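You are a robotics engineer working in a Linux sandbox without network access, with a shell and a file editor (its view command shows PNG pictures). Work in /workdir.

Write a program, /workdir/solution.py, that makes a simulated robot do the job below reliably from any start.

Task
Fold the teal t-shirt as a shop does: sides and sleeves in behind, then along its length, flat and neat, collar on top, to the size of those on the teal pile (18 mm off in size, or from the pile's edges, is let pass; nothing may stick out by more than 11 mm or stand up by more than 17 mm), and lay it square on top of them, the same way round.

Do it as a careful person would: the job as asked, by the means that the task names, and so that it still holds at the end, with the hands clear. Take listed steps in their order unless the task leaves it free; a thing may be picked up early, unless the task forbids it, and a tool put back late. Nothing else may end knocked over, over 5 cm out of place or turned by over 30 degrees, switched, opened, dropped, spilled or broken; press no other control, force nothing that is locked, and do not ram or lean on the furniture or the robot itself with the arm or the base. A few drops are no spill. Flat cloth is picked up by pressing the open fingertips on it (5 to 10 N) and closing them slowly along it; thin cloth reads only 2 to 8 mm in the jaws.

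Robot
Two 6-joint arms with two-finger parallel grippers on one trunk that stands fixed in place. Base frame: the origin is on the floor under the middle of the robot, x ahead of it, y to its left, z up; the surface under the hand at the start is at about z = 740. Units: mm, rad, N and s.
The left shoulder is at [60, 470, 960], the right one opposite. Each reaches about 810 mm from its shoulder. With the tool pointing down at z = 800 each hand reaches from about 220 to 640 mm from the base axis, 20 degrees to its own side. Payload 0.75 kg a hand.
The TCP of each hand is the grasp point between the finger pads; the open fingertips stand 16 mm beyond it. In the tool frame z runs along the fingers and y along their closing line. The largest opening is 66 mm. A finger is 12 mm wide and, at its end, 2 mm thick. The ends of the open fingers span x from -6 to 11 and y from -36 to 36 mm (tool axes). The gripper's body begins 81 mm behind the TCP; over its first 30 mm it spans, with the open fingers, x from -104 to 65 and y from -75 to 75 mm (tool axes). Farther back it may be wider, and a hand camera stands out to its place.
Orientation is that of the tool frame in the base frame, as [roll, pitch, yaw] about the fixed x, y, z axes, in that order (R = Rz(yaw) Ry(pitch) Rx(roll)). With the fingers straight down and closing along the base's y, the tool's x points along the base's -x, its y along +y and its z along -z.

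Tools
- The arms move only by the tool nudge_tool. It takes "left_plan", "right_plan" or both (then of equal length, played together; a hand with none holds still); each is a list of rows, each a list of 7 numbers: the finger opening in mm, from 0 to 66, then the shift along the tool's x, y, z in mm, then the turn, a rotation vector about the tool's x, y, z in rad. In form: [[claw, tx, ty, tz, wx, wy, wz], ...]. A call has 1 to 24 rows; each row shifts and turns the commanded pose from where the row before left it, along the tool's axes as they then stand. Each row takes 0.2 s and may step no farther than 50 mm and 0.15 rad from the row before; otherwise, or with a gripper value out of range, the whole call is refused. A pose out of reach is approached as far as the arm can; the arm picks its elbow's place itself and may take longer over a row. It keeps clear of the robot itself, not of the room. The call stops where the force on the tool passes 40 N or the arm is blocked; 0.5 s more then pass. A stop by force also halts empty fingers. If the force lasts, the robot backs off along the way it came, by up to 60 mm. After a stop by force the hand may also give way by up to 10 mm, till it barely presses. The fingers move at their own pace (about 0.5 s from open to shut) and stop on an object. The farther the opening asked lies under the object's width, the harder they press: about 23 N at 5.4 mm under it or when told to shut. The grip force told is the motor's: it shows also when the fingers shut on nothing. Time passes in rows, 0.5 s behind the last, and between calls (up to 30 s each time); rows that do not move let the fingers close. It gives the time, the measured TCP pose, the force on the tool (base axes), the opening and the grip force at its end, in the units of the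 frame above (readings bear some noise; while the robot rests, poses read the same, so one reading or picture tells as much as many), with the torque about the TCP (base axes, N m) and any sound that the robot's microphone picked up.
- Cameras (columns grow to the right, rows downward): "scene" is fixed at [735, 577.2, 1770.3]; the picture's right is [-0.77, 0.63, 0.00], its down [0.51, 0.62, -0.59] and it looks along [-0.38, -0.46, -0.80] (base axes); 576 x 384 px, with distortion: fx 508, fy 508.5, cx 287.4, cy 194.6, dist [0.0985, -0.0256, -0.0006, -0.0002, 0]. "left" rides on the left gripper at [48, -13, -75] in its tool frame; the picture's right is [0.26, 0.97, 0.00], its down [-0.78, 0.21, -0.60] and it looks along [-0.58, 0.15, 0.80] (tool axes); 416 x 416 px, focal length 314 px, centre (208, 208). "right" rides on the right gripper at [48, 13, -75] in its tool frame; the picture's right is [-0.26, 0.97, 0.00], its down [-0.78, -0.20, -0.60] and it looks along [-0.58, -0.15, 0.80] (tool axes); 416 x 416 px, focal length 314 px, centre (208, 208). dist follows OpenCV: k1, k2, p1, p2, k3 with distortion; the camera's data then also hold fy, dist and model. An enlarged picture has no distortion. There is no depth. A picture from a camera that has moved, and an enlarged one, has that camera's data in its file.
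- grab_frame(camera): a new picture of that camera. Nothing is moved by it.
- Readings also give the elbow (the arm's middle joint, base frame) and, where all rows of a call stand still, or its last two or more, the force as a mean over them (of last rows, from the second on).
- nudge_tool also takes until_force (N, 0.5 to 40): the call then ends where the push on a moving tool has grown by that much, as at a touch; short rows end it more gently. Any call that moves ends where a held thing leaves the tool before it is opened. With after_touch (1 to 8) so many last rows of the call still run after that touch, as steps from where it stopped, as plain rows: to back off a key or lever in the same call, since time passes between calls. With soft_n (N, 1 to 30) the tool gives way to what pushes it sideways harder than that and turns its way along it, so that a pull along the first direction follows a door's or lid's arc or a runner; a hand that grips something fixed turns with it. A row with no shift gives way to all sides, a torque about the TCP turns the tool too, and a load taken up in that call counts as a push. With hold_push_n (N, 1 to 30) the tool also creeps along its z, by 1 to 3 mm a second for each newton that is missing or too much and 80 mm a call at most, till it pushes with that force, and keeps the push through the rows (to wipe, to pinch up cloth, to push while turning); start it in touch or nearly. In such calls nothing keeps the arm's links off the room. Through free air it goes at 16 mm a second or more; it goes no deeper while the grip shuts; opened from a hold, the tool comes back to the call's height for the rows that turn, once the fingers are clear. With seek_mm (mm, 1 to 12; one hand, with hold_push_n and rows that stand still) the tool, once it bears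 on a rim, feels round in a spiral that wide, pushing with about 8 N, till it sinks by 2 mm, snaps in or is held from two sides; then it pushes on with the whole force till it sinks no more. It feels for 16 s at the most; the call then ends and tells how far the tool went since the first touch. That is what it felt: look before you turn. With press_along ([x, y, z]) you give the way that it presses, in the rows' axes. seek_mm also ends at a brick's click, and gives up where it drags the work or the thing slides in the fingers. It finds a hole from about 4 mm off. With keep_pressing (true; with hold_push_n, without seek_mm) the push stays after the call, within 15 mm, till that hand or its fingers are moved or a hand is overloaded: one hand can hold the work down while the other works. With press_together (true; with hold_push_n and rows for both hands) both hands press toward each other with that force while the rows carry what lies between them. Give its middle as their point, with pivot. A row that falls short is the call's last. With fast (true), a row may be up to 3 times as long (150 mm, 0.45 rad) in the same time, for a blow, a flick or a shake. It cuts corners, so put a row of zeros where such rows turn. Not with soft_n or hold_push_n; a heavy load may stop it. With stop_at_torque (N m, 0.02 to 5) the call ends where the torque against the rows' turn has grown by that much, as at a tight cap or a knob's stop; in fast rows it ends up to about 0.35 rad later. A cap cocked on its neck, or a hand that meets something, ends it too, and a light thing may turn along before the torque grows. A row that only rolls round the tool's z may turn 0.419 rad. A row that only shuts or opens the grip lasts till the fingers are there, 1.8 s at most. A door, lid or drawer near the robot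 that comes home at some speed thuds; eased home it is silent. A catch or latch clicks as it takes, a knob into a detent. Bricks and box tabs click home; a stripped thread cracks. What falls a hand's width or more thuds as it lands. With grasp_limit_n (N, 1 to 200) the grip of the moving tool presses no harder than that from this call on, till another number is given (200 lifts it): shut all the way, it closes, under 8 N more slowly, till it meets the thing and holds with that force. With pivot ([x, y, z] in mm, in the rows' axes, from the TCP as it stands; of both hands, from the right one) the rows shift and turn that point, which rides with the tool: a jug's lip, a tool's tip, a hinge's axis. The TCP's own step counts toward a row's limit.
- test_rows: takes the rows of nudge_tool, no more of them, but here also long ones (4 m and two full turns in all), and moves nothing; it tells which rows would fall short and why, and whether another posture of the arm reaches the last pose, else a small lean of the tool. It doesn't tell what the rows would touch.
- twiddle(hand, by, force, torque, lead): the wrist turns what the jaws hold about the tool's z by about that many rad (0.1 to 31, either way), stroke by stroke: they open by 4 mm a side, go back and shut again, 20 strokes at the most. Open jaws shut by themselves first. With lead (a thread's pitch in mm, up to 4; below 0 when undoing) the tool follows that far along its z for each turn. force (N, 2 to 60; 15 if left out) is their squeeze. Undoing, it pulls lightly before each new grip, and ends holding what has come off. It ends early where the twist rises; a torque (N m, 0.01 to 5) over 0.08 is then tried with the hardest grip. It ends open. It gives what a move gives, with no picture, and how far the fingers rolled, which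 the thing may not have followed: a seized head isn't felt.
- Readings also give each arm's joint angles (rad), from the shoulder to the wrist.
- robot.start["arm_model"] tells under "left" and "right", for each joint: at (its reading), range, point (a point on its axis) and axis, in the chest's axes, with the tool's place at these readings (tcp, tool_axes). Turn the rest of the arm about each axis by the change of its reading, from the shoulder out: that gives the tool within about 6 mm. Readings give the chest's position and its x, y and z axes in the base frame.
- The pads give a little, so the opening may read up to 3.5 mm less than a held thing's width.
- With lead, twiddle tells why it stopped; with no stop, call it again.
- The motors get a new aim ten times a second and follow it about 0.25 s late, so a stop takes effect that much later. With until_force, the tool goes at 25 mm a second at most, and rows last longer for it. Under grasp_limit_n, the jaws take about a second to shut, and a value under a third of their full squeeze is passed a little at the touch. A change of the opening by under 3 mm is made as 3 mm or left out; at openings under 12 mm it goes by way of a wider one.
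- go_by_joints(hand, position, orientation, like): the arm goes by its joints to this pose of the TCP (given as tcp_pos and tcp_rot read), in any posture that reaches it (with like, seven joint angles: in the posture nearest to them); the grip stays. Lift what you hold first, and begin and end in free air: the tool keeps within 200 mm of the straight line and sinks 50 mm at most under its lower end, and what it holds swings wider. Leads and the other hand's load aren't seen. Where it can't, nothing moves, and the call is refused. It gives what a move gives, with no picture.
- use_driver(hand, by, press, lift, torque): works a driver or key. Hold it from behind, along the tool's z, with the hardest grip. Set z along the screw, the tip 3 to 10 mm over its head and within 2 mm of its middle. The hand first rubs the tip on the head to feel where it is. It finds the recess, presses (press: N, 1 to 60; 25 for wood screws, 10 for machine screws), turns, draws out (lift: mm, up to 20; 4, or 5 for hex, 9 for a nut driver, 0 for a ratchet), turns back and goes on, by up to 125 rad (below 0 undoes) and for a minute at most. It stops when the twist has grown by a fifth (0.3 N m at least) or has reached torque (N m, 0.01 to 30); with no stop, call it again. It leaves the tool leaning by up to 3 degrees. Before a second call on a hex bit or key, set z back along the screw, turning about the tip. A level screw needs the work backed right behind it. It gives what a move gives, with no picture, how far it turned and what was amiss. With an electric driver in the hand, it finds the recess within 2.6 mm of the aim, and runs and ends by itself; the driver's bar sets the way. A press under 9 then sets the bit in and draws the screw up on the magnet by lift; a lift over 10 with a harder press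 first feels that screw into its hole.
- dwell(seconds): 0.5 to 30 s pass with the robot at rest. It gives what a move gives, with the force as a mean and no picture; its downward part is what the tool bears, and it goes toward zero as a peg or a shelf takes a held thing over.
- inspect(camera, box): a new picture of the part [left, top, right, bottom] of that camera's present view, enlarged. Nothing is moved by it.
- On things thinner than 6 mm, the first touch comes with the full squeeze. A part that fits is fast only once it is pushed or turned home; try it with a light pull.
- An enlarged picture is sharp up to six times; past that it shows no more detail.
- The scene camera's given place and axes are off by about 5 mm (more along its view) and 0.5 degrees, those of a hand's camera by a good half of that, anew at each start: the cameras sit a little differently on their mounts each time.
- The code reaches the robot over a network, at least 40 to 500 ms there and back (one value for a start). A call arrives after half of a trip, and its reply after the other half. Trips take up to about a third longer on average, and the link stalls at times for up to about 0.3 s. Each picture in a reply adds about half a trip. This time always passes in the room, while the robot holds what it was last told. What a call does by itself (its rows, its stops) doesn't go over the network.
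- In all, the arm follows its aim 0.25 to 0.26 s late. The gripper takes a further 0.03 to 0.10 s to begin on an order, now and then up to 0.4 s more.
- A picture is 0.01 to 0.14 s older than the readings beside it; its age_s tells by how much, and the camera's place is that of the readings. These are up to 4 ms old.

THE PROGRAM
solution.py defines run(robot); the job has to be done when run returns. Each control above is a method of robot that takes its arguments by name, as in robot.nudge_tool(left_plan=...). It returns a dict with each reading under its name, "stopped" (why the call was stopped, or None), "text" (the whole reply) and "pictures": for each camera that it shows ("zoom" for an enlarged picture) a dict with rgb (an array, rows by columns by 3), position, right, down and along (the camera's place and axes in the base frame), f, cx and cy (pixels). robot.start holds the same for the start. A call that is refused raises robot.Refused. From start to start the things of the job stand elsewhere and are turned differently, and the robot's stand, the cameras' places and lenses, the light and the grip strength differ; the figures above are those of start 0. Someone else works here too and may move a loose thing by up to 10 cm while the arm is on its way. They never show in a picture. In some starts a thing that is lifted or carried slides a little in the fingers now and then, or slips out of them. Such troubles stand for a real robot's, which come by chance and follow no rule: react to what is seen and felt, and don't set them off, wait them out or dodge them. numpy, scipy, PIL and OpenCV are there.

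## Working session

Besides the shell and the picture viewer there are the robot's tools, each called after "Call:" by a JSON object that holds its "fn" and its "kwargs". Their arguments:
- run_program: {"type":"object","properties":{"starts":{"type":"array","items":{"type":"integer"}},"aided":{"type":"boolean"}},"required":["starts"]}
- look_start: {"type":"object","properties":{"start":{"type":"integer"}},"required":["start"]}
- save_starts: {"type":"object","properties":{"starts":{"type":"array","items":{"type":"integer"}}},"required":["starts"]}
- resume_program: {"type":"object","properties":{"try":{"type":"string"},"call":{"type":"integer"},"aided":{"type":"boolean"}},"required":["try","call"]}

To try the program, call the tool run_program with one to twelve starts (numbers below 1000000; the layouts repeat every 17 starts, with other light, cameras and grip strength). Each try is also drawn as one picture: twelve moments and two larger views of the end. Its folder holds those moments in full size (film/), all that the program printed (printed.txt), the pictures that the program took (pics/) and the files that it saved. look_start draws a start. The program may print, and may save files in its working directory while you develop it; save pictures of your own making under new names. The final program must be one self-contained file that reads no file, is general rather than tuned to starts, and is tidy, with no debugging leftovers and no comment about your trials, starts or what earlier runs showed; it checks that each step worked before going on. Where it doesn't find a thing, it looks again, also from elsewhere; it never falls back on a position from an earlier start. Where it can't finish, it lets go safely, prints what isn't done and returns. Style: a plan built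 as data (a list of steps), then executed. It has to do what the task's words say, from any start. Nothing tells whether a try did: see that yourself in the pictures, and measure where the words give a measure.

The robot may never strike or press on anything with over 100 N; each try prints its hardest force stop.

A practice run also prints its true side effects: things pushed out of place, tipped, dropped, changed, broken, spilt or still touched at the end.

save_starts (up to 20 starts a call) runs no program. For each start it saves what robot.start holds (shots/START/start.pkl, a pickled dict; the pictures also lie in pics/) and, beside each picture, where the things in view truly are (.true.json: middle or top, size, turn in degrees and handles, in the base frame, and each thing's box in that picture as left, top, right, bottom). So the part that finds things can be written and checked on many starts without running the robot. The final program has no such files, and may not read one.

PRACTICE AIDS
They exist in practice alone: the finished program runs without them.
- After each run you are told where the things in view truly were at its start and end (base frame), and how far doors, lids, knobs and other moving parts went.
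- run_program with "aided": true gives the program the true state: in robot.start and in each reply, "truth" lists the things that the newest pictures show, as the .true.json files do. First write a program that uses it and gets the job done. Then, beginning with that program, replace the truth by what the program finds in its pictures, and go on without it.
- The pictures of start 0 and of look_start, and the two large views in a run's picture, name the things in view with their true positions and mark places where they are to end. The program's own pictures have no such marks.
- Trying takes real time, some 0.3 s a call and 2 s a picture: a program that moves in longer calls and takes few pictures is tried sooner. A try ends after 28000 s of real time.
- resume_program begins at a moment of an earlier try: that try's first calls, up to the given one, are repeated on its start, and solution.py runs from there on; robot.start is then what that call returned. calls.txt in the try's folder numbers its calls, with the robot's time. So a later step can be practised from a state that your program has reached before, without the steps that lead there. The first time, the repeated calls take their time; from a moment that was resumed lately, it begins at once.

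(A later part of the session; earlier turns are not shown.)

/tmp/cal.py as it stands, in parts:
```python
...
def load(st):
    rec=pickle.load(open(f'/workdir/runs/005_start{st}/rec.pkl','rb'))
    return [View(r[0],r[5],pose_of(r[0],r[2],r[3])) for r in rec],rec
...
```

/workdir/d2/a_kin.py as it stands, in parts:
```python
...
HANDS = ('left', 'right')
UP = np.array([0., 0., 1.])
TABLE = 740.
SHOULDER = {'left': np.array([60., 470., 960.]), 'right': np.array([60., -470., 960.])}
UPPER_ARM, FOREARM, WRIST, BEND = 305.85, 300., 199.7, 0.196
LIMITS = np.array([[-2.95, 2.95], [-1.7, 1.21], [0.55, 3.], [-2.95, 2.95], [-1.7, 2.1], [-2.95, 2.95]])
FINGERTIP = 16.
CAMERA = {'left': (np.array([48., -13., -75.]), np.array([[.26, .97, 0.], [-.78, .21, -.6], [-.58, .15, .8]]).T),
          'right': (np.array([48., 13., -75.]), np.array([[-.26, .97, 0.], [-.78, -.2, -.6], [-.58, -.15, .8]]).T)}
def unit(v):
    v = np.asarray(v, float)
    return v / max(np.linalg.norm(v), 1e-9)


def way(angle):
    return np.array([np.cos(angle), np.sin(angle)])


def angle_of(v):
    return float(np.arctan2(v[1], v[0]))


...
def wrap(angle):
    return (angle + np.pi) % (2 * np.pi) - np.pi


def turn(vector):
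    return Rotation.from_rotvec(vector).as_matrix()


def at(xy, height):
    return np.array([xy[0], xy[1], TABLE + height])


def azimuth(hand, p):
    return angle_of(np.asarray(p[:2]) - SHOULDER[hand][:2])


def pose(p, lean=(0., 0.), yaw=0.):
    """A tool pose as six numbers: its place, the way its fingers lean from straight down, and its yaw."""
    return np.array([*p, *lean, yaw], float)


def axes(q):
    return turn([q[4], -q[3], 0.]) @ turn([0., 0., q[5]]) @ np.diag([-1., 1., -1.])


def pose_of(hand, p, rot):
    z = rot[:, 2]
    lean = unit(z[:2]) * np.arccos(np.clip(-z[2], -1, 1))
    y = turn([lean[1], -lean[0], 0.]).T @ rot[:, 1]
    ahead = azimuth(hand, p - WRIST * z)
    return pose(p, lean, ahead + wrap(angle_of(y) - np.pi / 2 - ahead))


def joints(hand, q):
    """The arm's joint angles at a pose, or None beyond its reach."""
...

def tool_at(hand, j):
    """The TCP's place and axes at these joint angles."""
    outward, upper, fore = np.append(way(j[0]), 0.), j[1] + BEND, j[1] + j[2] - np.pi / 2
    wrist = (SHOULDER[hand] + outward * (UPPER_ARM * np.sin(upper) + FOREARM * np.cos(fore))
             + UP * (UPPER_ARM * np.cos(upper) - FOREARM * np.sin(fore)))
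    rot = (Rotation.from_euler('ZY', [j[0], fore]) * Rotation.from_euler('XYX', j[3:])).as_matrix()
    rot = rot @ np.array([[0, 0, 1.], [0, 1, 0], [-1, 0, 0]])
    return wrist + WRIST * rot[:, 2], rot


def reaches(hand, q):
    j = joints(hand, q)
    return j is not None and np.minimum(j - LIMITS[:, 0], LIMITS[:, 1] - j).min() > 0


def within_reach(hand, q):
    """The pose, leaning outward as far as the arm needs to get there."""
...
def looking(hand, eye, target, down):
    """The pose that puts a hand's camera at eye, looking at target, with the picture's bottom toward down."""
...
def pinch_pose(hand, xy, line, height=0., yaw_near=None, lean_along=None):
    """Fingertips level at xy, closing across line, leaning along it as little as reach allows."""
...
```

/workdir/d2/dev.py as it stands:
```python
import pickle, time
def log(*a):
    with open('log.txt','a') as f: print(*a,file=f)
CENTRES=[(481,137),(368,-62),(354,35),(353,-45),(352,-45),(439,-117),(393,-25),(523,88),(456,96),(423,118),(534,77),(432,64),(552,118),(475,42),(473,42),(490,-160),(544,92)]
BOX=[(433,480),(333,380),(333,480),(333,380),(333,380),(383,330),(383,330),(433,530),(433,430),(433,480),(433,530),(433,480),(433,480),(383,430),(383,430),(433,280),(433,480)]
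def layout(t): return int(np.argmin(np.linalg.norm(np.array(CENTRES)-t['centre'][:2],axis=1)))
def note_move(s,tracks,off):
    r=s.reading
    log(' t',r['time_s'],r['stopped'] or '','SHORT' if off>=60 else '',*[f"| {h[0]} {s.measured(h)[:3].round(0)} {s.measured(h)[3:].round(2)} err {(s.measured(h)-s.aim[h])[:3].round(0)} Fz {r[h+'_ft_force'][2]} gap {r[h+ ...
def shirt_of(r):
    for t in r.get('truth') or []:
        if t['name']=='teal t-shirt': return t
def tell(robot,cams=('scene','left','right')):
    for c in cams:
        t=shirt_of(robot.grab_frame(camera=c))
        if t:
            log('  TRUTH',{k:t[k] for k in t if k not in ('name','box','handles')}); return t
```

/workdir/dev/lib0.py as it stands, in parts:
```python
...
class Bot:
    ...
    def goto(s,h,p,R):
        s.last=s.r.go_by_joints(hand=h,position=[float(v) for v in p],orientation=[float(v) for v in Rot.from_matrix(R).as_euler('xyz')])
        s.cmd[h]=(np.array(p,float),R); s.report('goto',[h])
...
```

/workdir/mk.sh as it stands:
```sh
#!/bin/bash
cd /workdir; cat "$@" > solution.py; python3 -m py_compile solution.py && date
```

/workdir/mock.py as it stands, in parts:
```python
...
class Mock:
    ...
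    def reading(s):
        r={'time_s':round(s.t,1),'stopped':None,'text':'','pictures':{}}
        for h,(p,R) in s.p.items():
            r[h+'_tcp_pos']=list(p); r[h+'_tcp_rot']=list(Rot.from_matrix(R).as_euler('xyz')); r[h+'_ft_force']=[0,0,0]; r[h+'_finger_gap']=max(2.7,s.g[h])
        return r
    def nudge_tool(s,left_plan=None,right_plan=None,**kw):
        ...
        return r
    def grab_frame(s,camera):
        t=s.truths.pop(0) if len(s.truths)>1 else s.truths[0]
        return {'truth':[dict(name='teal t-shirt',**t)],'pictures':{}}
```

View /tmp/a.png

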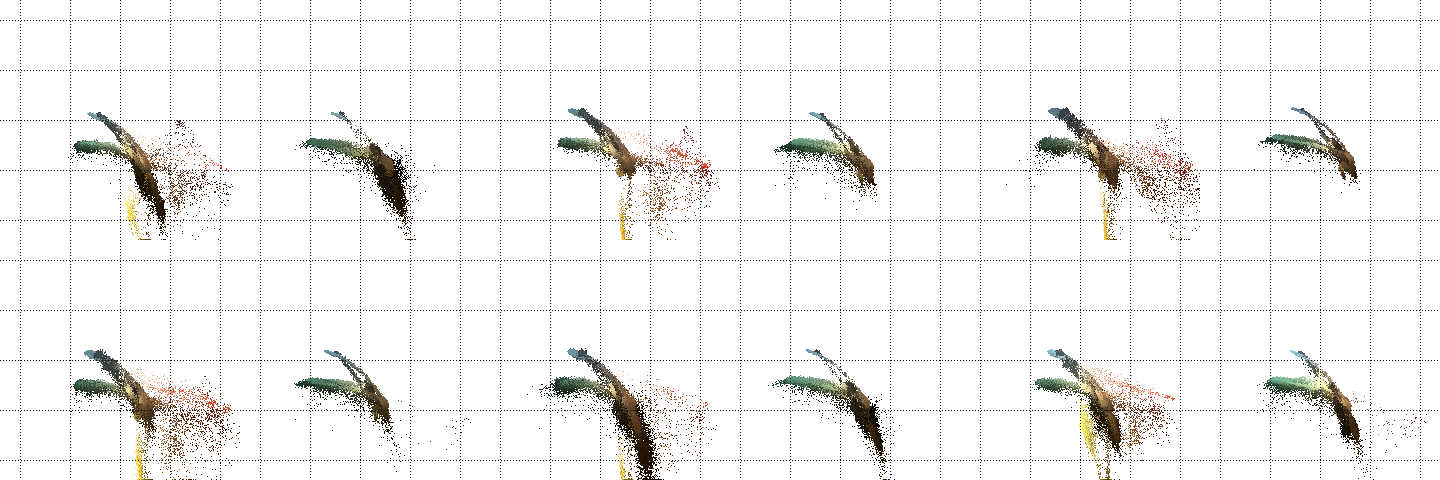

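```bash
cd /workdir && cat dev/e2.py | head -12; python3 - <<'EOF'
s=open('d2/a_kin.py').read()
a=s.index('def tool_at'); b=s.index('def reaches')
s=s[:a]+'''def tool_at(shoulder, j):
    """The TCP's place and axes at these joint angles; takes one posture or many."""
    base, upper, fore = j[..., 0], j[..., 1] + BEND, j[..., 1] + j[..., 2] - np.pi / 2
    out = UPPER_ARM * np.sin(upper) + FOREARM * np.cos(fore)
    wrist = np.stack([out * np.cos(base), out * np.sin(base), UPPER_ARM * np.cos(upper) - FOREARM * np.sin(fore)], -1)
    rot = (Rotation.from_euler('ZY', np.stack([base, fore], -1)) * Rotation.from_euler('XYX', j[..., 3:])).as_matrix()
    rot = rot @ np.array([[0, 0, 1.], [0, 1, 0], [-1, 0, 0]])
    return shoulder + wrist + WRIST * rot[..., 2], rot


def shifted(hand, q, offsets):
    """The pose that the tool has if the joints stand off by these angles."""
    j = joints(hand, q)
    if j is None:
        return q
    moved = pose_of(hand, *tool_at(SHOULDER[hand], j + offsets))
    moved[5] = q[5] + wrap(moved[5] - q[5])
    return moved


'''+s[b:]
open('d2/a_kin.py','w').write(s)
EOF
cat > d2/c_view.py <<'EOF'
CELL = 2.
CORNER = np.array([100., -900.])
MAP_SHAPE = (420, 760)
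FINGER_OUTLINES = ([(0, 102), (118, 99), (118, 152), (0, 366)], [(312, 151), (416, 212), (416, 416), (338, 416), (294, 190)])
TABLE_TINT = np.array([0.35, -0.4])


def place_of(cells):
    return CORNER + CELL * np.asarray(cells, float)


def cell_of(xy):
    return (np.asarray(xy, float) - CORNER) / CELL


MAP = place_of(np.moveaxis(np.indices(MAP_SHAPE), 0, -1)).astype(np.float32)


def disc(radius):
    size = 2 * int(round(radius / CELL)) + 1
    return cv2.getStructuringElement(cv2.MORPH_ELLIPSE, (size, size))


def grown(mask, radius):
    return cv2.dilate(mask.astype(np.uint8), disc(radius)) > 0


def shrunk(mask, radius):
    return cv2.erode(mask.astype(np.uint8), disc(radius), borderValue=0) > 0


def blurred(image, sigma, mask=None):
    if mask is None:
        return cv2.GaussianBlur(image.astype(np.float32), (0, 0), sigma)
    return blurred(image * mask, sigma) / (blurred(mask, sigma) + 1e-4)


class View:
    """A picture of a hand's camera, with its colours as red and blue against green, and its light."""

    def __init__(self, hand, picture, q):
        self.hand, self.joints, self.read_tcp = hand, joints(hand, q), q[:3]
        self.eye = np.array(picture['position'], float)
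        self.rot = np.column_stack([picture[k] for k in ('right', 'down', 'along')]).astype(float)
        self.mount = axes(q).T @ (self.eye - q[:3]), axes(q).T @ self.rot
        self.focal, self.centre = float(picture['f']), np.array([picture['cx'], picture['cy']], float) - 0.5
        self.rgb = np.asarray(picture['rgb'])  # DEV
        clear = np.ones(picture['rgb'].shape[:2], np.uint8)
        for outline in FINGER_OUTLINES:
            cv2.fillPoly(clear, [np.array(outline, np.int32)], 0)
        self.clear = clear if hand == 'left' else clear[:, ::-1].copy()
        logs = np.log(blurred(np.asarray(picture['rgb']), 0.7) + 4)
        self.colours = np.dstack([logs[..., 0] - logs[..., 1], logs[..., 2] - logs[..., 1], logs[..., 1]])
        brown = (self.clear > 0) & (np.abs(self.colours[..., :2] - TABLE_TINT).max(2) < 0.17) & (logs[..., 1] > 3.9)
        if brown.mean() > 0.08:
            self.colours[..., :2] -= (np.median(self.colours[brown, :2], axis=0) - TABLE_TINT).astype(np.float32)

    def pixels(self, xy, height=0.):
        d = (xy - self.eye[:2]).astype(np.float32) @ self.rot[:2].astype(np.float32)
        d += ((TABLE + height - self.eye[2]) * self.rot[2]).astype(np.float32)
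        return np.where(d[..., 2:] > 1, d[..., :2] / np.maximum(d[..., 2:], 1) * self.focal + self.centre, -9).astype(np.float32)

    def rays(self, xy):
        pixels = self.pixels(xy)
        return np.column_stack([(pixels - self.centre) / self.focal, np.ones(len(pixels))])

    def from_above(self, height=0.):
        """Red, blue and light as maps of the plane at that height, and where the maps are filled."""
        pixels = self.pixels(MAP, height)
        colours = cv2.remap(self.colours, pixels, None, cv2.INTER_LINEAR, borderMode=cv2.BORDER_REPLICATE)
        steep = np.linalg.norm(MAP - self.eye[:2].astype(np.float32), axis=2) < 1.5 * (self.eye[2] - TABLE - height)
        return (*cv2.split(colours), (cv2.remap(self.clear, pixels, None, cv2.INTER_NEAREST) > 0) & steep)


def is_table(red, blue):
    return (np.abs(red - TABLE_TINT[0]) < 0.13) & (np.abs(blue - TABLE_TINT[1]) < 0.2)


def is_card(red, blue, light):
    return (red < -0.05) & (blue > -0.06) & (light > 4.2)


def is_teal(red, blue):
    return (red < 0.05) & (blue < -0.1 - 0.4 * np.maximum(red + 0.15, 0)) & (blue > -0.6)


def marks_of(view):
    """Scratches on the table and creases in flat card as a map, and the cells where they stand out."""
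    red, blue, light, seen = view.from_above()
    fine = light - 3.2 - cv2.medianBlur(np.clip(light * 100 - 320, 0, 255).astype(np.uint8), 11).astype(np.float32) / 100
    marks = np.zeros(MAP_SHAPE, np.float32)
    for flat, sign in ((is_table(red, blue), 1), (is_card(red, blue, light), -1)):
        flat = shrunk(grown(flat & seen, 4), 12)
        if flat.sum() > 500:
            relief = (fine - blurred(fine, 5, flat)) * sign
            marks += np.clip(relief / (1.48 * np.median(np.abs(relief[flat]))) - 1, 0, 7) * flat
    strength = cv2.cornerMinEigenVal(marks, 5)
    cells = np.argwhere((strength == cv2.dilate(strength, disc(14))) & (strength > 0.15))
    return marks, cells[np.argsort(-strength[tuple(cells.T)])[:50]], seen


def matches(a, b, reach, half=12):
    """Pairs of places on the maps of two views that show the same marks."""
    span, found = half + int(reach / CELL), []
    wide_a, wide_b = np.pad(a[0], span), np.pad(b[0], span)
    for i, j in a[1][b[2][tuple(a[1].T)]]:
        patch = wide_a[i + span - half:i + span + half + 1, j + span - half:j + span + half + 1]
        window = wide_b[i:i + 2 * span + 1, j:j + 2 * span + 1]
        energy = cv2.boxFilter(window ** 2, -1, patch.shape, normalize=False)[half:-half, half:-half]
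        score = cv2.matchTemplate(window, patch, cv2.TM_CCORR) / np.sqrt((energy + 20) * ((patch ** 2).sum() + 20))
        u, v = np.unravel_index(score.argmax(), score.shape)
        if score[u, v] > 0.5 and 0 < min(u, v) and max(u, v) < len(score) - 1:
            peak = [(s[0] - s[2]) / (2 * (s[0] - 2 * s[1] + s[2]) - 1e-9) for s in (score[u - 1:u + 2, v], score[u, v - 1:v + 2])]
            found.append([i, j, i + u + peak[0] + half - span, j + v + peak[1] + half - span])
    found = np.array(found, np.float32).reshape(-1, 2, 2)
    if len(found) >= 5:
        fit, good = cv2.estimateAffine2D(found[:, 0].copy(), found[:, 1].copy(), ransacReprojThreshold=2.2)
        if fit is not None and good.sum() >= 5 and np.abs(fit[:, :2] - np.eye(2)).max() < 0.25:
            return place_of(found[good[:, 0] > 0])
    return found[:0]


class Calibration:
    """Each arm's joint offsets and camera mount, found from marks that several views have in common."""
    SPREAD = np.array([*np.radians([1., .6, .6, 3., 2., 2., .3, .3, .3]), 2., 2., 2.])

    def __init__(self):
        self.values = np.zeros((2, 12))

    def offsets(self, hand):
        return (self.values[HANDS.index(hand)] * self.SPREAD)[:6]

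    def cameras(self, views, values):
        own = values[[HANDS.index(v.hand) for v in views]] * self.SPREAD
        tcp, rot = tool_at(np.array([SHOULDER[v.hand] for v in views]), np.array([v.joints for v in views]) + own[:, :6])
        eye = tcp + np.einsum('nij,nj->ni', rot, np.array([v.mount[0] for v in views]) + own[:, 9:])
        return tcp, eye, rot @ turn(own[:, 6:9]) @ np.array([v.mount[1] for v in views])

    def correct(self, views):
        for view, _, eye, rot in zip(views, *self.cameras(views, self.values)):
            view.eye, view.rot = eye, rot

    def fit(self, views, reach):
        """Refines the values and returns, for each hand, how many marks agree with them."""
        marks, owners, rays = [marks_of(v) for v in views], [], []
        for a in range(len(views)):
            for b in range(a):
                found = matches(marks[a], marks[b], reach)
                owners += [(a, b)] * len(found)
                rays += list(zip(views[a].rays(found[:, 0]), views[b].rays(found[:, 1])))
        if not owners:
            return dict.fromkeys(HANDS, 0)
        owners, rays, read = np.array(owners), np.array(rays), np.array([v.read_tcp for v in views])

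        def misfit(values, loose):
            tcp, eye, rot = self.cameras(views, values.reshape(2, 12))
            ray, eye = np.einsum('nkij,nkj->nki', rot[owners], rays), eye[owners]
            hit = eye[..., :2] + ray[..., :2] * (TABLE + 0.5 - eye[..., 2:]) / ray[..., 2:]
            gap = hit[:, 0] - hit[:, 1]
            gap = gap / np.sqrt(1 + np.linalg.norm(gap, axis=1, keepdims=True) / loose) / loose ** 0.5
            return np.concatenate([gap.ravel(), values, (tcp - read).ravel() / 15])

        for loose in (6., 1.):
            result = optimize.least_squares(misfit, self.values.ravel(), args=(loose,), loss='soft_l1', max_nfev=12)
            self.values = result.x.reshape(2, 12)
        self.correct(views)
        agree = np.linalg.norm(result.fun[:2 * len(owners)].reshape(-1, 2), axis=1) < 1.3
        log('  calib', len(owners), agree.sum(), np.degrees(self.offsets('left')).round(1), np.degrees(self.offsets('right')).round(1))  # DEV
        return {h: int(np.isin(owners[agree], [k for k, v in enumerate(views) if v.hand == h]).any(1).sum()) for h in HANDS}


class Map:
    """What several views show of the plane at one height, each place taken from the steepest view."""

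    def __init__(self, views, height=0.):
        self.red, self.blue, self.light, weights = (np.zeros(MAP_SHAPE, np.float32) for _ in range(4))
        for view in views:
            red, blue, light, seen = view.from_above(height)
            off = np.linalg.norm(MAP - view.eye[:2].astype(np.float32), axis=2)
            weight = seen / (off + 0.35 * (view.eye[2] - TABLE))
            better = weight > weights
            for ours, new in ((self.red, red), (self.blue, blue), (self.light, light), (weights, weight)):
                ours[better] = new[better]
        self.seen = weights > 0
        self.teal = grown(shrunk(self.seen & is_teal(self.red, self.blue), 4), 4)
        self.cloth = ndimage.binary_fill_holes(shrunk(grown(self.teal, 6), 6))

    def pieces(self, least=6000.):
        """The masks of the separate pieces of cloth, the largest first."""
        count, labels, stats, _ = cv2.connectedComponentsWithStats(self.cloth.astype(np.uint8))
        order = sorted(range(1, count), key=lambda k: -stats[k, 4])
        return [labels == k for k in order if stats[k, 4] * CELL ** 2 > least]


EOF
cat >> d2/dev.py <<'EOF'
def draw(views,name=None,height=0.,pts=(),polys=(),box=None,zoom=1):
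    out=np.zeros(MAP_SHAPE+(3,),'u1'); W=np.zeros(MAP_SHAPE)
    for v in views:
        seen=v.from_above(height)[3]; w=seen/(np.linalg.norm(MAP-v.eye[:2],axis=2)+0.35*(v.eye[2]-TABLE))
        im=cv2.remap(np.ascontiguousarray(v.rgb),v.pixels(MAP,height),None,cv2.INTER_LINEAR); b=w>W; out[b]=im[b]; W[b]=w[b]
    out=cv2.resize(out,None,fx=zoom,fy=zoom,interpolation=cv2.INTER_CUBIC)
    c=lambda p:tuple(int(round((t+.5)*zoom-.5)) for t in cell_of(p[:2])[::-1])
    for x in range(200,900,100):
        for y in range(-800,600,100): cv2.circle(out,c((x,y)),1 if y and x!=400 else 2,(255,255,0),-1)
    for k,p in enumerate(pts): cv2.circle(out,c(p),3,[(255,0,0),(255,0,255),(0,0,255),(255,255,255)][k%4],1)
    for k,P in enumerate(polys): cv2.polylines(out,[np.array([c(p) for p in P],'i4')],True,[(255,0,0),(255,0,255),(0,0,255)][k%3],1)
    if box is not None:
        (i0,j0),(i1,j1)=(np.clip(cell_of(b),0,None).astype(int)*zoom for b in (box[:2],box[2:])); out=out[i0:i1,j0:j1]
    out=np.ascontiguousarray(out[::-1,::-1])
    if name: cv2.imwrite(name,out[...,::-1])
    return out
EOF
cat > /tmp/cal4.py <<'EOF'
import sys,pickle,time
for f in ('a_kin','c_view','dev'): exec(open(f'/workdir/d2/{f}.py').read())
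log=print
np.set_printoptions(suppress=True,precision=1,linewidth=200)
ims=[]
for st in (0,1,4,6,7,15):
    rec=pickle.load(open(f'/workdir/runs/005_start{st}/rec.pkl','rb')); t=time.time()
    V=[View(r[0],r[5],pose_of(r[0],r[2],r[3])) for r in rec]
    C=Calibration()
    for reach in (70,16): print(st,C.fit(V,reach),round(time.time()-t,1))
    tr=[t for r in rec for t in r[6]]; sh=shirt_of({'truth':tr}); bx=BOX[st]
    ims.append(draw(V,pts=[sh['own_corners'][3]],polys=[[(bx[0]-213,bx[1]-143),(bx[0]+318,bx[1]-143),(bx[0]+318,600),(bx[0]-213,600)],[(bx[0]-213,-850),(bx[0]-213,0)]]))
cv2.imwrite('/tmp/a.png',np.vstack([np.hstack(ims[k:k+2]) for k in (0,2,4)])[...,::-1])
EOF
python3 /tmp/cal4.py
```

```text
def run(robot):
    b=Bot(robot); rec=[]
    views=[([330,330,1250],[480,200,740],1.57),([330,150,1250],[470,50,740],1.57),([350,150,1300],[470,0,740],-3.14),([300,250,1250],[450,200,740],-2.4),
           ([330,300,1150],[480,250,740],0),([450,250,1050],[500,300,740],0.0),([450,330,1100],[500,400,740],1.3),([400,450,1250],[450,450,740],1.7),([300,450,1150],[450,450,740],0)]
    b.pic('scene')
    for i,(eye,t,a) in enumerate(views):
        tg={}
        for h,sg in (('left',1),('right',-1)):
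            e=np.array(eye,float)*[1,sg,1]; tt=np.array(t,float)*[1,sg,1]
            p,R=look_pose(h,e,tt,hdir(a*sg))
            if margin(h,p,R)>0.03: tg[h]=(p,R)
        if not tg: print('skip',i); continue
  calib 613 538 [-2.1  0.5 -0.5  5.4  2.1  2.5] [ 0.3 -0.3  0.2 -0.8  2.8 -1.1]
0 {'left': 338, 'right': 211} 1.8
  calib 984 884 [-2.1  0.5 -0.5  5.4  2.1  2.5] [ 0.3 -0.1  0.1 -0.8  2.8 -1.2]
0 {'left': 616, 'right': 409} 3.5
  calib 781 683 [ 0.3  0.1 -0.2 -1.7  0.6  0.6] [-1.  -0.3  0.9  2.4 -0.1 -2.3]
1 {'left': 368, 'right': 404} 1.7
  calib 1030 903 [ 0.3  0.2 -0.3 -1.7  0.6  0.6] [-1.  -0.3  0.8  2.3 -0.1 -2.4]
1 {'left': 480, 'right': 567} 3.5
  calib 780 658 [-0.8 -0.1  0.6  3.4 -0.5 -0.7] [ 0.5 -0.   0.3 -0.6 -1.2  2.1]
4 {'left': 305, 'right': 433} 1.7
  calib 951 846 [-0.9 -0.1  0.5  3.5 -0.5 -0.8] [ 0.5 -0.   0.3 -0.6 -1.2  2.1]
4 {'left': 447, 'right': 524} 3.4
  calib 740 645 [-0.9  0.  -0.   2.4 -1.9 -0.5] [-0.2  0.1 -0.2  0.5 -1.   0.6]
6 {'left': 322, 'right': 417} 1.7
  calib 1028 926 [-0.8 -0.1  0.   2.3 -1.9 -0.6] [-0.2  0.1 -0.1  0.5 -1.   0.6]
6 {'left': 551, 'right': 549} 3.5
  calib 507 408 [-0.5  0.2  0.1 -0.2 -0.7 -2.7] [-1.6 -0.   0.2  3.5  2.1 -2.3]
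7 {'left': 147, 'right': 314} 1.8
  calib 727 634 [-0.6  0.   0.3 -0.2 -0.8 -2.7] [-1.6  0.   0.3  3.5  2.1 -2.3]
7 {'left': 256, 'right': 486} 3.8
  calib 1163 1039 [ 0.4  0.2 -0.3 -0.1  1.  -0.3] [ 0.4  0.1 -0.4 -0.3 -0.6 -2. ]
15 {'left': 704, 'right': 579} 2.2
  calib 1445 1306 [ 0.4  0.1 -0.3 -0.1  1.  -0.3] [ 0.5  0.  -0.3 -0.3 -0.6 -2. ]
15 {'left': 940, 'right': 701} 4.1
```

View /tmp/a.png

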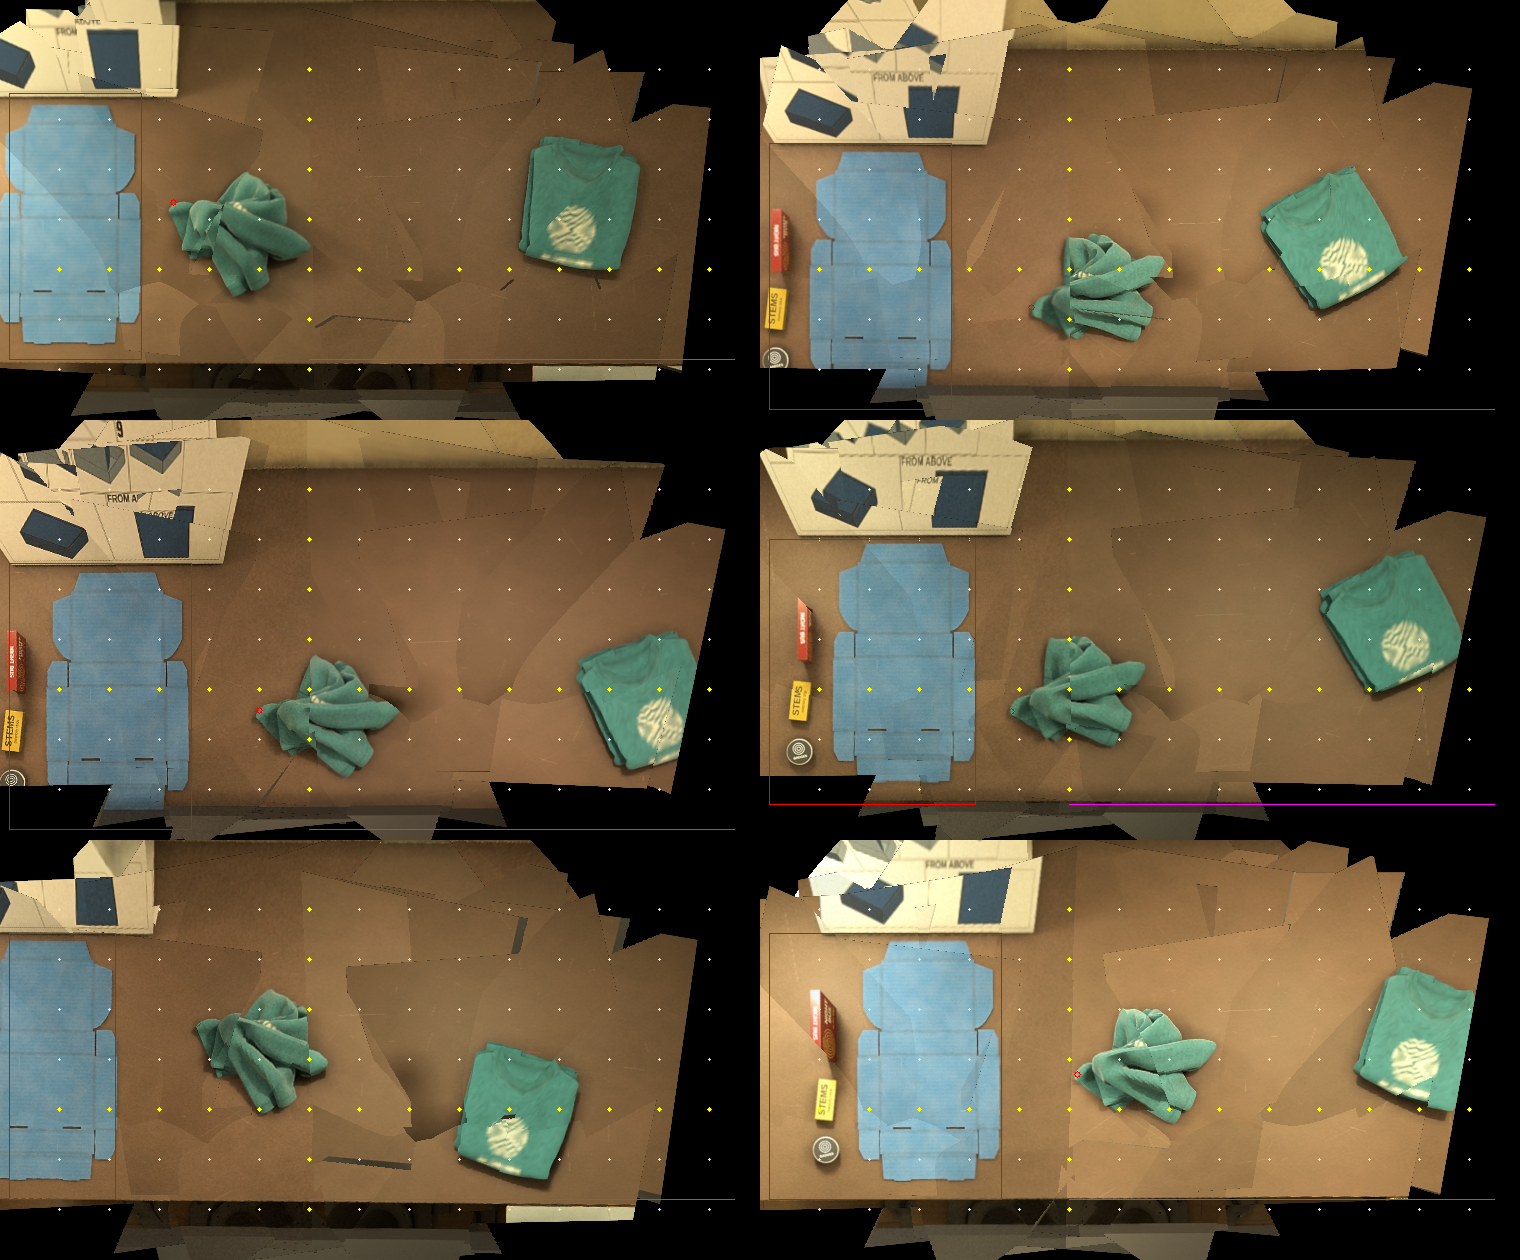

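```bash
cd /workdir && cat > d2/b_arms.py <<'EOF'
class Trouble(Exception):
    """A step did not have its effect."""


def twist(a, b):
    return 20 * Rotation.from_matrix(axes(a).T @ axes(a + (b - a) / 20)).magnitude()


def apart(a, b):
    return np.linalg.norm((a - b)[:3]) + 200 * Rotation.from_matrix(axes(a).T @ axes(b)).magnitude()


class Arms:
    """Moves the hands along true poses in the base frame, and looks through their cameras."""

    def __init__(self, robot):
        self.robot, self.reading, self.calibration = robot, robot.start, Calibration()
        self.command = {h: self.read(h) for h in HANDS}
        self.gap = {h: OPEN if self.reading[h + '_finger_gap'] > 15 else 0. for h in HANDS}

    def read(self, hand):
        rot = Rotation.from_euler('xyz', self.reading[hand + '_tcp_rot']).as_matrix()
        return pose_of(hand, np.array(self.reading[hand + '_tcp_pos'], float), rot)

    def where(self, hand):
        return shifted(hand, self.read(hand), self.calibration.offsets(hand))

    def aim(self, hand, rise=0.):
        return shifted(hand, self.command[hand], self.calibration.offsets(hand)) + pose([0, 0, rise])

    def command_for(self, hand, q):
        return shifted(hand, within_reach(hand, q), -self.calibration.offsets(hand))

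    def holds(self, hand):
        return self.gap[hand] == 0 and self.reading[hand + '_finger_gap'] > 0.5

    def view(self, hand):
        view = View(hand, self.robot.grab_frame(camera=hand)['pictures'][hand], self.read(hand))
        self.calibration.correct([view])
        keep_view(view)  # DEV
        return view

    def play(self, tracks, **options):
        """Plays equally long lists of (commanded pose, gap), one for each hand named."""
        count, done, short = len(next(iter(tracks.values()))), 0, 0
        while done < count:
            size, plans = min(24, count - done), {}
            for hand, track in tracks.items():
                before, rows = self.command[hand], []
                for q, gap in track[done:done + size]:
                    rot = axes(before)
                    rows.append([float(v) for v in (gap, *(rot.T @ (q - before)[:3]),
                                                    *Rotation.from_matrix(rot.T @ axes(q)).as_rotvec())])
                    before = q
                plans[hand + '_plan'] = rows
            self.reading = self.robot.nudge_tool(**plans, **options)
            off = [max(apart(self.read(h), track[done + k][0]) for h, track in tracks.items()) for k in range(size)]
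            last = size - 1 if off[-1] < 60 else int(np.argmin(off))
            for hand, track in tracks.items():
                self.command[hand], self.gap[hand] = track[done + last][0].copy(), track[done + last][1]
            note_move(self, tracks, off[-1])  # DEV
            short += off[-1] >= 60
            if self.reading['stopped'] or short > 2:
                self.command.update({h: self.read(h) for h in tracks})
                raise Trouble(self.reading['stopped'] or 'a hand fell short of its aim')
            done += last + 1

    def move(self, step=45., gaps=None, rest=0, **paths):
        """Takes the hands together through lists of poses; the fingers go to gaps as they set off."""
        gaps = {h: (gaps or {}).get(h, self.gap[h]) for h in paths}
        paths = {h: [self.aim(h)] + list(np.atleast_2d(p)) for h, p in paths.items()}
        tracks = {h: [(self.command[h], gaps[h])] for h in paths}
        for leg in range(len(next(iter(paths.values()))) - 1):
            ends = {h: (p[leg], p[leg + 1]) for h, p in paths.items()}
            count = 1 + int(max(max(np.linalg.norm((b - a)[:3]) / step, twist(a, b) / 0.125) for a, b in ends.values()))
            for k in range(1, count + 1):
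                pairs = {h: (tracks[h][-1][0], self.command_for(h, a + (b - a) * k / count)) for h, (a, b) in ends.items()}
                parts = 1 + int(max(max(np.linalg.norm((b - a)[:3]) / 49, twist(a, b) / 0.142) for a, b in pairs.values()))
                for hand, (a, b) in pairs.items():
                    tracks[hand] += [(a + (b - a) * i / parts, gaps[hand]) for i in range(1, parts + 1)]
        self.play({h: track[1:] + track[-1:] * rest for h, track in tracks.items()})

    def pinch(self, hand, q, width=44., push=7.):
        """Presses the open fingertips on the cloth under pose q and closes them along it."""
        self.move(gaps={hand: width}, step=40., **{hand: [q + pose([0, 0, 60]), q + pose([0, 0, 16])]})
        goal = self.command[hand] + (q - self.where(hand)) + pose([0, 0, 4])
        widths = [width] * 2 + [width * k / 6 for k in range(5, -1, -1)]
        track = [(goal - pose([0, 0, 0.2 * k]), gap) for k, gap in enumerate(widths)]
        self.play({hand: track + track[-1:]}, hold_push_n=push, press_along=[float(v) for v in axes(goal).T @ -UP])
        self.command[hand][2] = self.read(hand)[2] - 10
        log('   pinch miss', (self.where(hand) - q).round(2))  # DEV


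EOF
python3 - <<'EOF'
s=open('/workdir/d2/a_kin.py').read()
s=s.replace("FINGERTIP = 16.\n","FINGERTIP, OPEN = 16., 66.\n")
s=s.replace("[-2.95, 2.95], [-1.7, 2.1], [-2.95, 2.95]])","[-2.3, 2.3], [0.15, 2.1], [-2.9, 2.9]])")
open('/workdir/d2/a_kin.py','w').write(s)
s=open('/workdir/d2/dev.py').read()
a=s.index('def note_move'); b=s.index('def shirt_of')
s=s[:a]+'''def note_move(s,tracks,off):
    r=s.reading
    log(' t',r['time_s'],r['stopped'] or '','SHORT' if off>=60 else '',*[f"| {h[0]} {s.where(h)[:3].round(0)} {s.where(h)[3:].round(2)} err {(s.read(h)-s.command[h])[:3].round(0)} Fz {r[h+'_ft_force'][2]} gap {r[h+'_finger_gap']}" for h in tracks])
KEPT=[]
def keep_view(v):
    KEPT.append({k:x for k,x in v.__dict__.items() if k not in ('colours','clear')})
    with open('views.pkl','ab') as f: pickle.dump(KEPT[-1],f)
    log('  view',len(KEPT)-1,v.hand)
'''+s[b:]
open('/workdir/d2/dev.py','w').write(s)
EOF
cat > d2/d_shape.py <<'EOF'
def outline_of(mask):
    contours = cv2.findContours(mask.astype(np.uint8), cv2.RETR_EXTERNAL, cv2.CHAIN_APPROX_NONE)[0]
    return place_of(max(contours, key=len)[:, 0, ::-1])


def middle_of(mask):
    return MAP[mask].mean(0).astype(float)


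def tip_of(mask, toward):
    """Where the cloth reaches farthest that way, and the way that it points there."""
    outline = outline_of(mask)
    reach = outline @ toward
    tip = outline[reach > reach.max() - 3].mean(0)
    near = MAP[mask & (np.linalg.norm(MAP - tip.astype(np.float32), axis=2) < 45)]
    return tip, unit(tip - near.mean(0))


EOF
cat > d2/e6.py <<'EOF'
SURVEY=[((300,250,1250),(450,200),-2.4),((330,300,1150),(480,250),0),((450,250,1050),(500,300),0),((330,520,1200),(480,560),0),
        ((400,500,1250),(450,520),1.7),((330,330,1250),(480,200),1.57),((330,150,1250),(470,50),1.57)]
SIDE={'left':1,'right':-1}
def look(hand,eye,target,down=1.57):
    return looking(hand,np.array(eye,float),at(target,0),way(down*SIDE[hand]))
def survey(a):
    views=[]
    for eye,target,down in SURVEY:
        a.move(**{h:look(h,np.array(eye)*[1,s,1],np.array(target)*[1,s],down) for h,s in SIDE.items()})
        views+=[a.view(h) for h in HANDS]
    for reach in (70,16): log(a.calibration.fit(views,reach))
    return views
def hp(hand,p,yaw=None,tilt=0.4):
    az=azimuth(hand,p); return pose(p,way(az)*tilt,az if yaw is None else yaw)
def path(*ps): return {h:[p[h] for p in ps] for h in ps[0]}
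def take(a,hand,tip,out,depth,width=44.):
    for off in (0,.25,-.25,.5,-.5,.8,-.8,1.2,-1.2):
        q=pinch_pose(hand,tip-out*depth,way(angle_of(out)+off))
        if q is not None: break
    log('TAKE',hand,tip.round(),out.round(2),off)
    a.move(gaps={hand:width},**{hand:q+pose([0,0,110])}); a.pinch(hand,q,width)
def shirt_in(views,near):
    m=Map(views); return min(m.pieces(),key=lambda p:np.linalg.norm(MAP[p]-near,axis=1).min())
def run(robot):
    a=Arms(robot); t=shirt_of(robot.start); L=layout(t); log('layout',L)
    views=survey(a); draw(views,'m0.png')
    heap=max(Map(views[-4:]).pieces(),key=lambda p:middle_of(p)[1]); tip,out=tip_of(heap,way(1.57))
    a.move(left=look('left',[tip[0]-60,tip[1]+50,1020],tip),right=look('right',[380,-330,1100],[420,-100]))
    v=a.view('left'); tip,out=tip_of(shirt_in([v],tip),way(1.57)); draw([v],'m1.png',pts=[tip,t['own_corners'][3]])
    take(a,'left',tip,out,20)
    a.move(left=[a.aim('left',150)+pose([-20,-40,0]),hp('left',[390,-30,1200]),hp('left',[380,-70,1365])],rest=2)
    a.move(left=[hp('left',[380,-70,1320]),hp('left',[380,40,1255]),hp('left',[390,200,1130]),hp('left',[390,370,960])],step=42,
           right=[a.aim('right')]*2+[look('right',[380,-250,1080],[400,-60]),look('right',[370,-140,1060],[400,-40])])
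    v=a.view('right'); tell(robot,('scene',)); m=shirt_in([v],np.array([390,100])); tip,out=tip_of(m,way(-1.57)); draw([v],'m2.png',pts=[tip])
    take(a,'right',tip,out,26)
    w=245; cy=115
    two=lambda x,z,w=w:dict(left=hp('left',[x,cy+w,z]),right=hp('right',[x,cy-w,z]))
    a.move(rest=2,**path(dict(left=hp('left',[380,350,1080]),right=a.aim('right',150)),two(330,1200),two(290,1170)))
    tell(robot,('scene',))
    a.move(step=40,**path(two(300,1110),two(420,1040),two(590,870)))
    a.move(gaps={'left':OPEN},left=[a.aim('left'),a.aim('left',100)+pose([-30,0,0]),look('left',[340,150,1130],[360,40])])
    v=a.view('left'); tell(robot,('scene',)); m=shirt_in([v],np.array([450,50])); tip,out=tip_of(m,way(np.pi)); draw([v],'m3.png',pts=[tip])
    take(a,'left',tip,out,20)
    ys=190 if BOX[L][1]>=480 and BOX[L][0]>400 else 90; w=340; x1=725 if ys>100 else 630
    side=lambda x,z,dz=90,dx=0:dict(left=hp('left',[x,ys,z]),right=hp('right',[x-dx,ys-w,z-dz]))
    a.move(rest=2,**path(dict(left=a.aim('left',200)+pose([0,60,0]),right=a.aim('right',80)+pose([-60,-40,0])),side(360,1310),side(250,1310)))
    tell(robot,('scene',))
    a.move(step=40,**path(side(255,1265),side(400,1160),side(590,930,85,20),side(x1,775 if ys>100 else 850,0 if ys>100 else 75,95 if ys>100 else 10)))
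    a.move(gaps=dict(left=OPEN,right=OPEN),**path({h:a.aim(h) for h in HANDS},{h:a.aim(h,100)+pose([-40,0,0]) for h in HANDS},dict(left=look('left',[430,230,1260],[460,100]),right=look('right',[430,-220,1260],[460,-120]))))
    views=[a.view(h) for h in HANDS]; tell(robot); draw(views,'m4.png',zoom=2,box=np.array([150,-450,850,400]))
EOF
python3 - <<'EOF'
s=open('/workdir/mock.py').read()
a=s.index('    def grab_frame')
s=s[:a]+'''    def grab_frame(s,camera):
        if camera=='scene': return {'truth':[dict(name='teal t-shirt',centre=[0,0,0])],'pictures':{}}
        p,R=s.p[camera]; c,A=s.sol.CAMERA[camera]; u,_,v=np.linalg.svd(A); C=R@u@v
        return {'pictures':{camera:dict(rgb=np.zeros((416,416,3),'u1')+100,position=p+R@c,right=C[:,0],down=C[:,1],along=C[:,2],f=314.5,cx=208,cy=208)}}
'''
open('/workdir/mock.py','w').write(s)
EOF
cat > b.sh <<'EOF'
#!/bin/bash
cd /workdir; ./mk.sh d2/a_kin.py d2/c_view.py d2/b_arms.py d2/d_shape.py d2/dev.py "$@"
EOF
chmod +x b.sh; ./b.sh d2/e6.py; cd /tmp/m; cat > t.py <<'EOF'
import sys; sys.path.insert(0,'/workdir')
import solution as S, mock, os, numpy as np
for st in (0,4):
    if os.path.exists('log.txt'): os.remove('log.txt')
    tips=[((534,273),(0.2,1)),((534,273),(0.2,1)),((370,-50),(-.3,-1)),((290,10),(-1,-.2))]
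    S.tip_of=lambda m,t:(lambda x:(np.array(x[0],float),S.unit(x[1])))(tips.pop(0))
    S.Map.pieces=lambda s:[np.ones(S.MAP_SHAPE,bool)]
    m=mock.Mock(st,S,None); print(st); S.run(m); print(m.t)
EOF
python3 t.py 2>&1 | cut -c1-200 | head -40
```

```text
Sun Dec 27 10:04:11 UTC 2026
0
90.99999999999999
4
90.79999999999998
```

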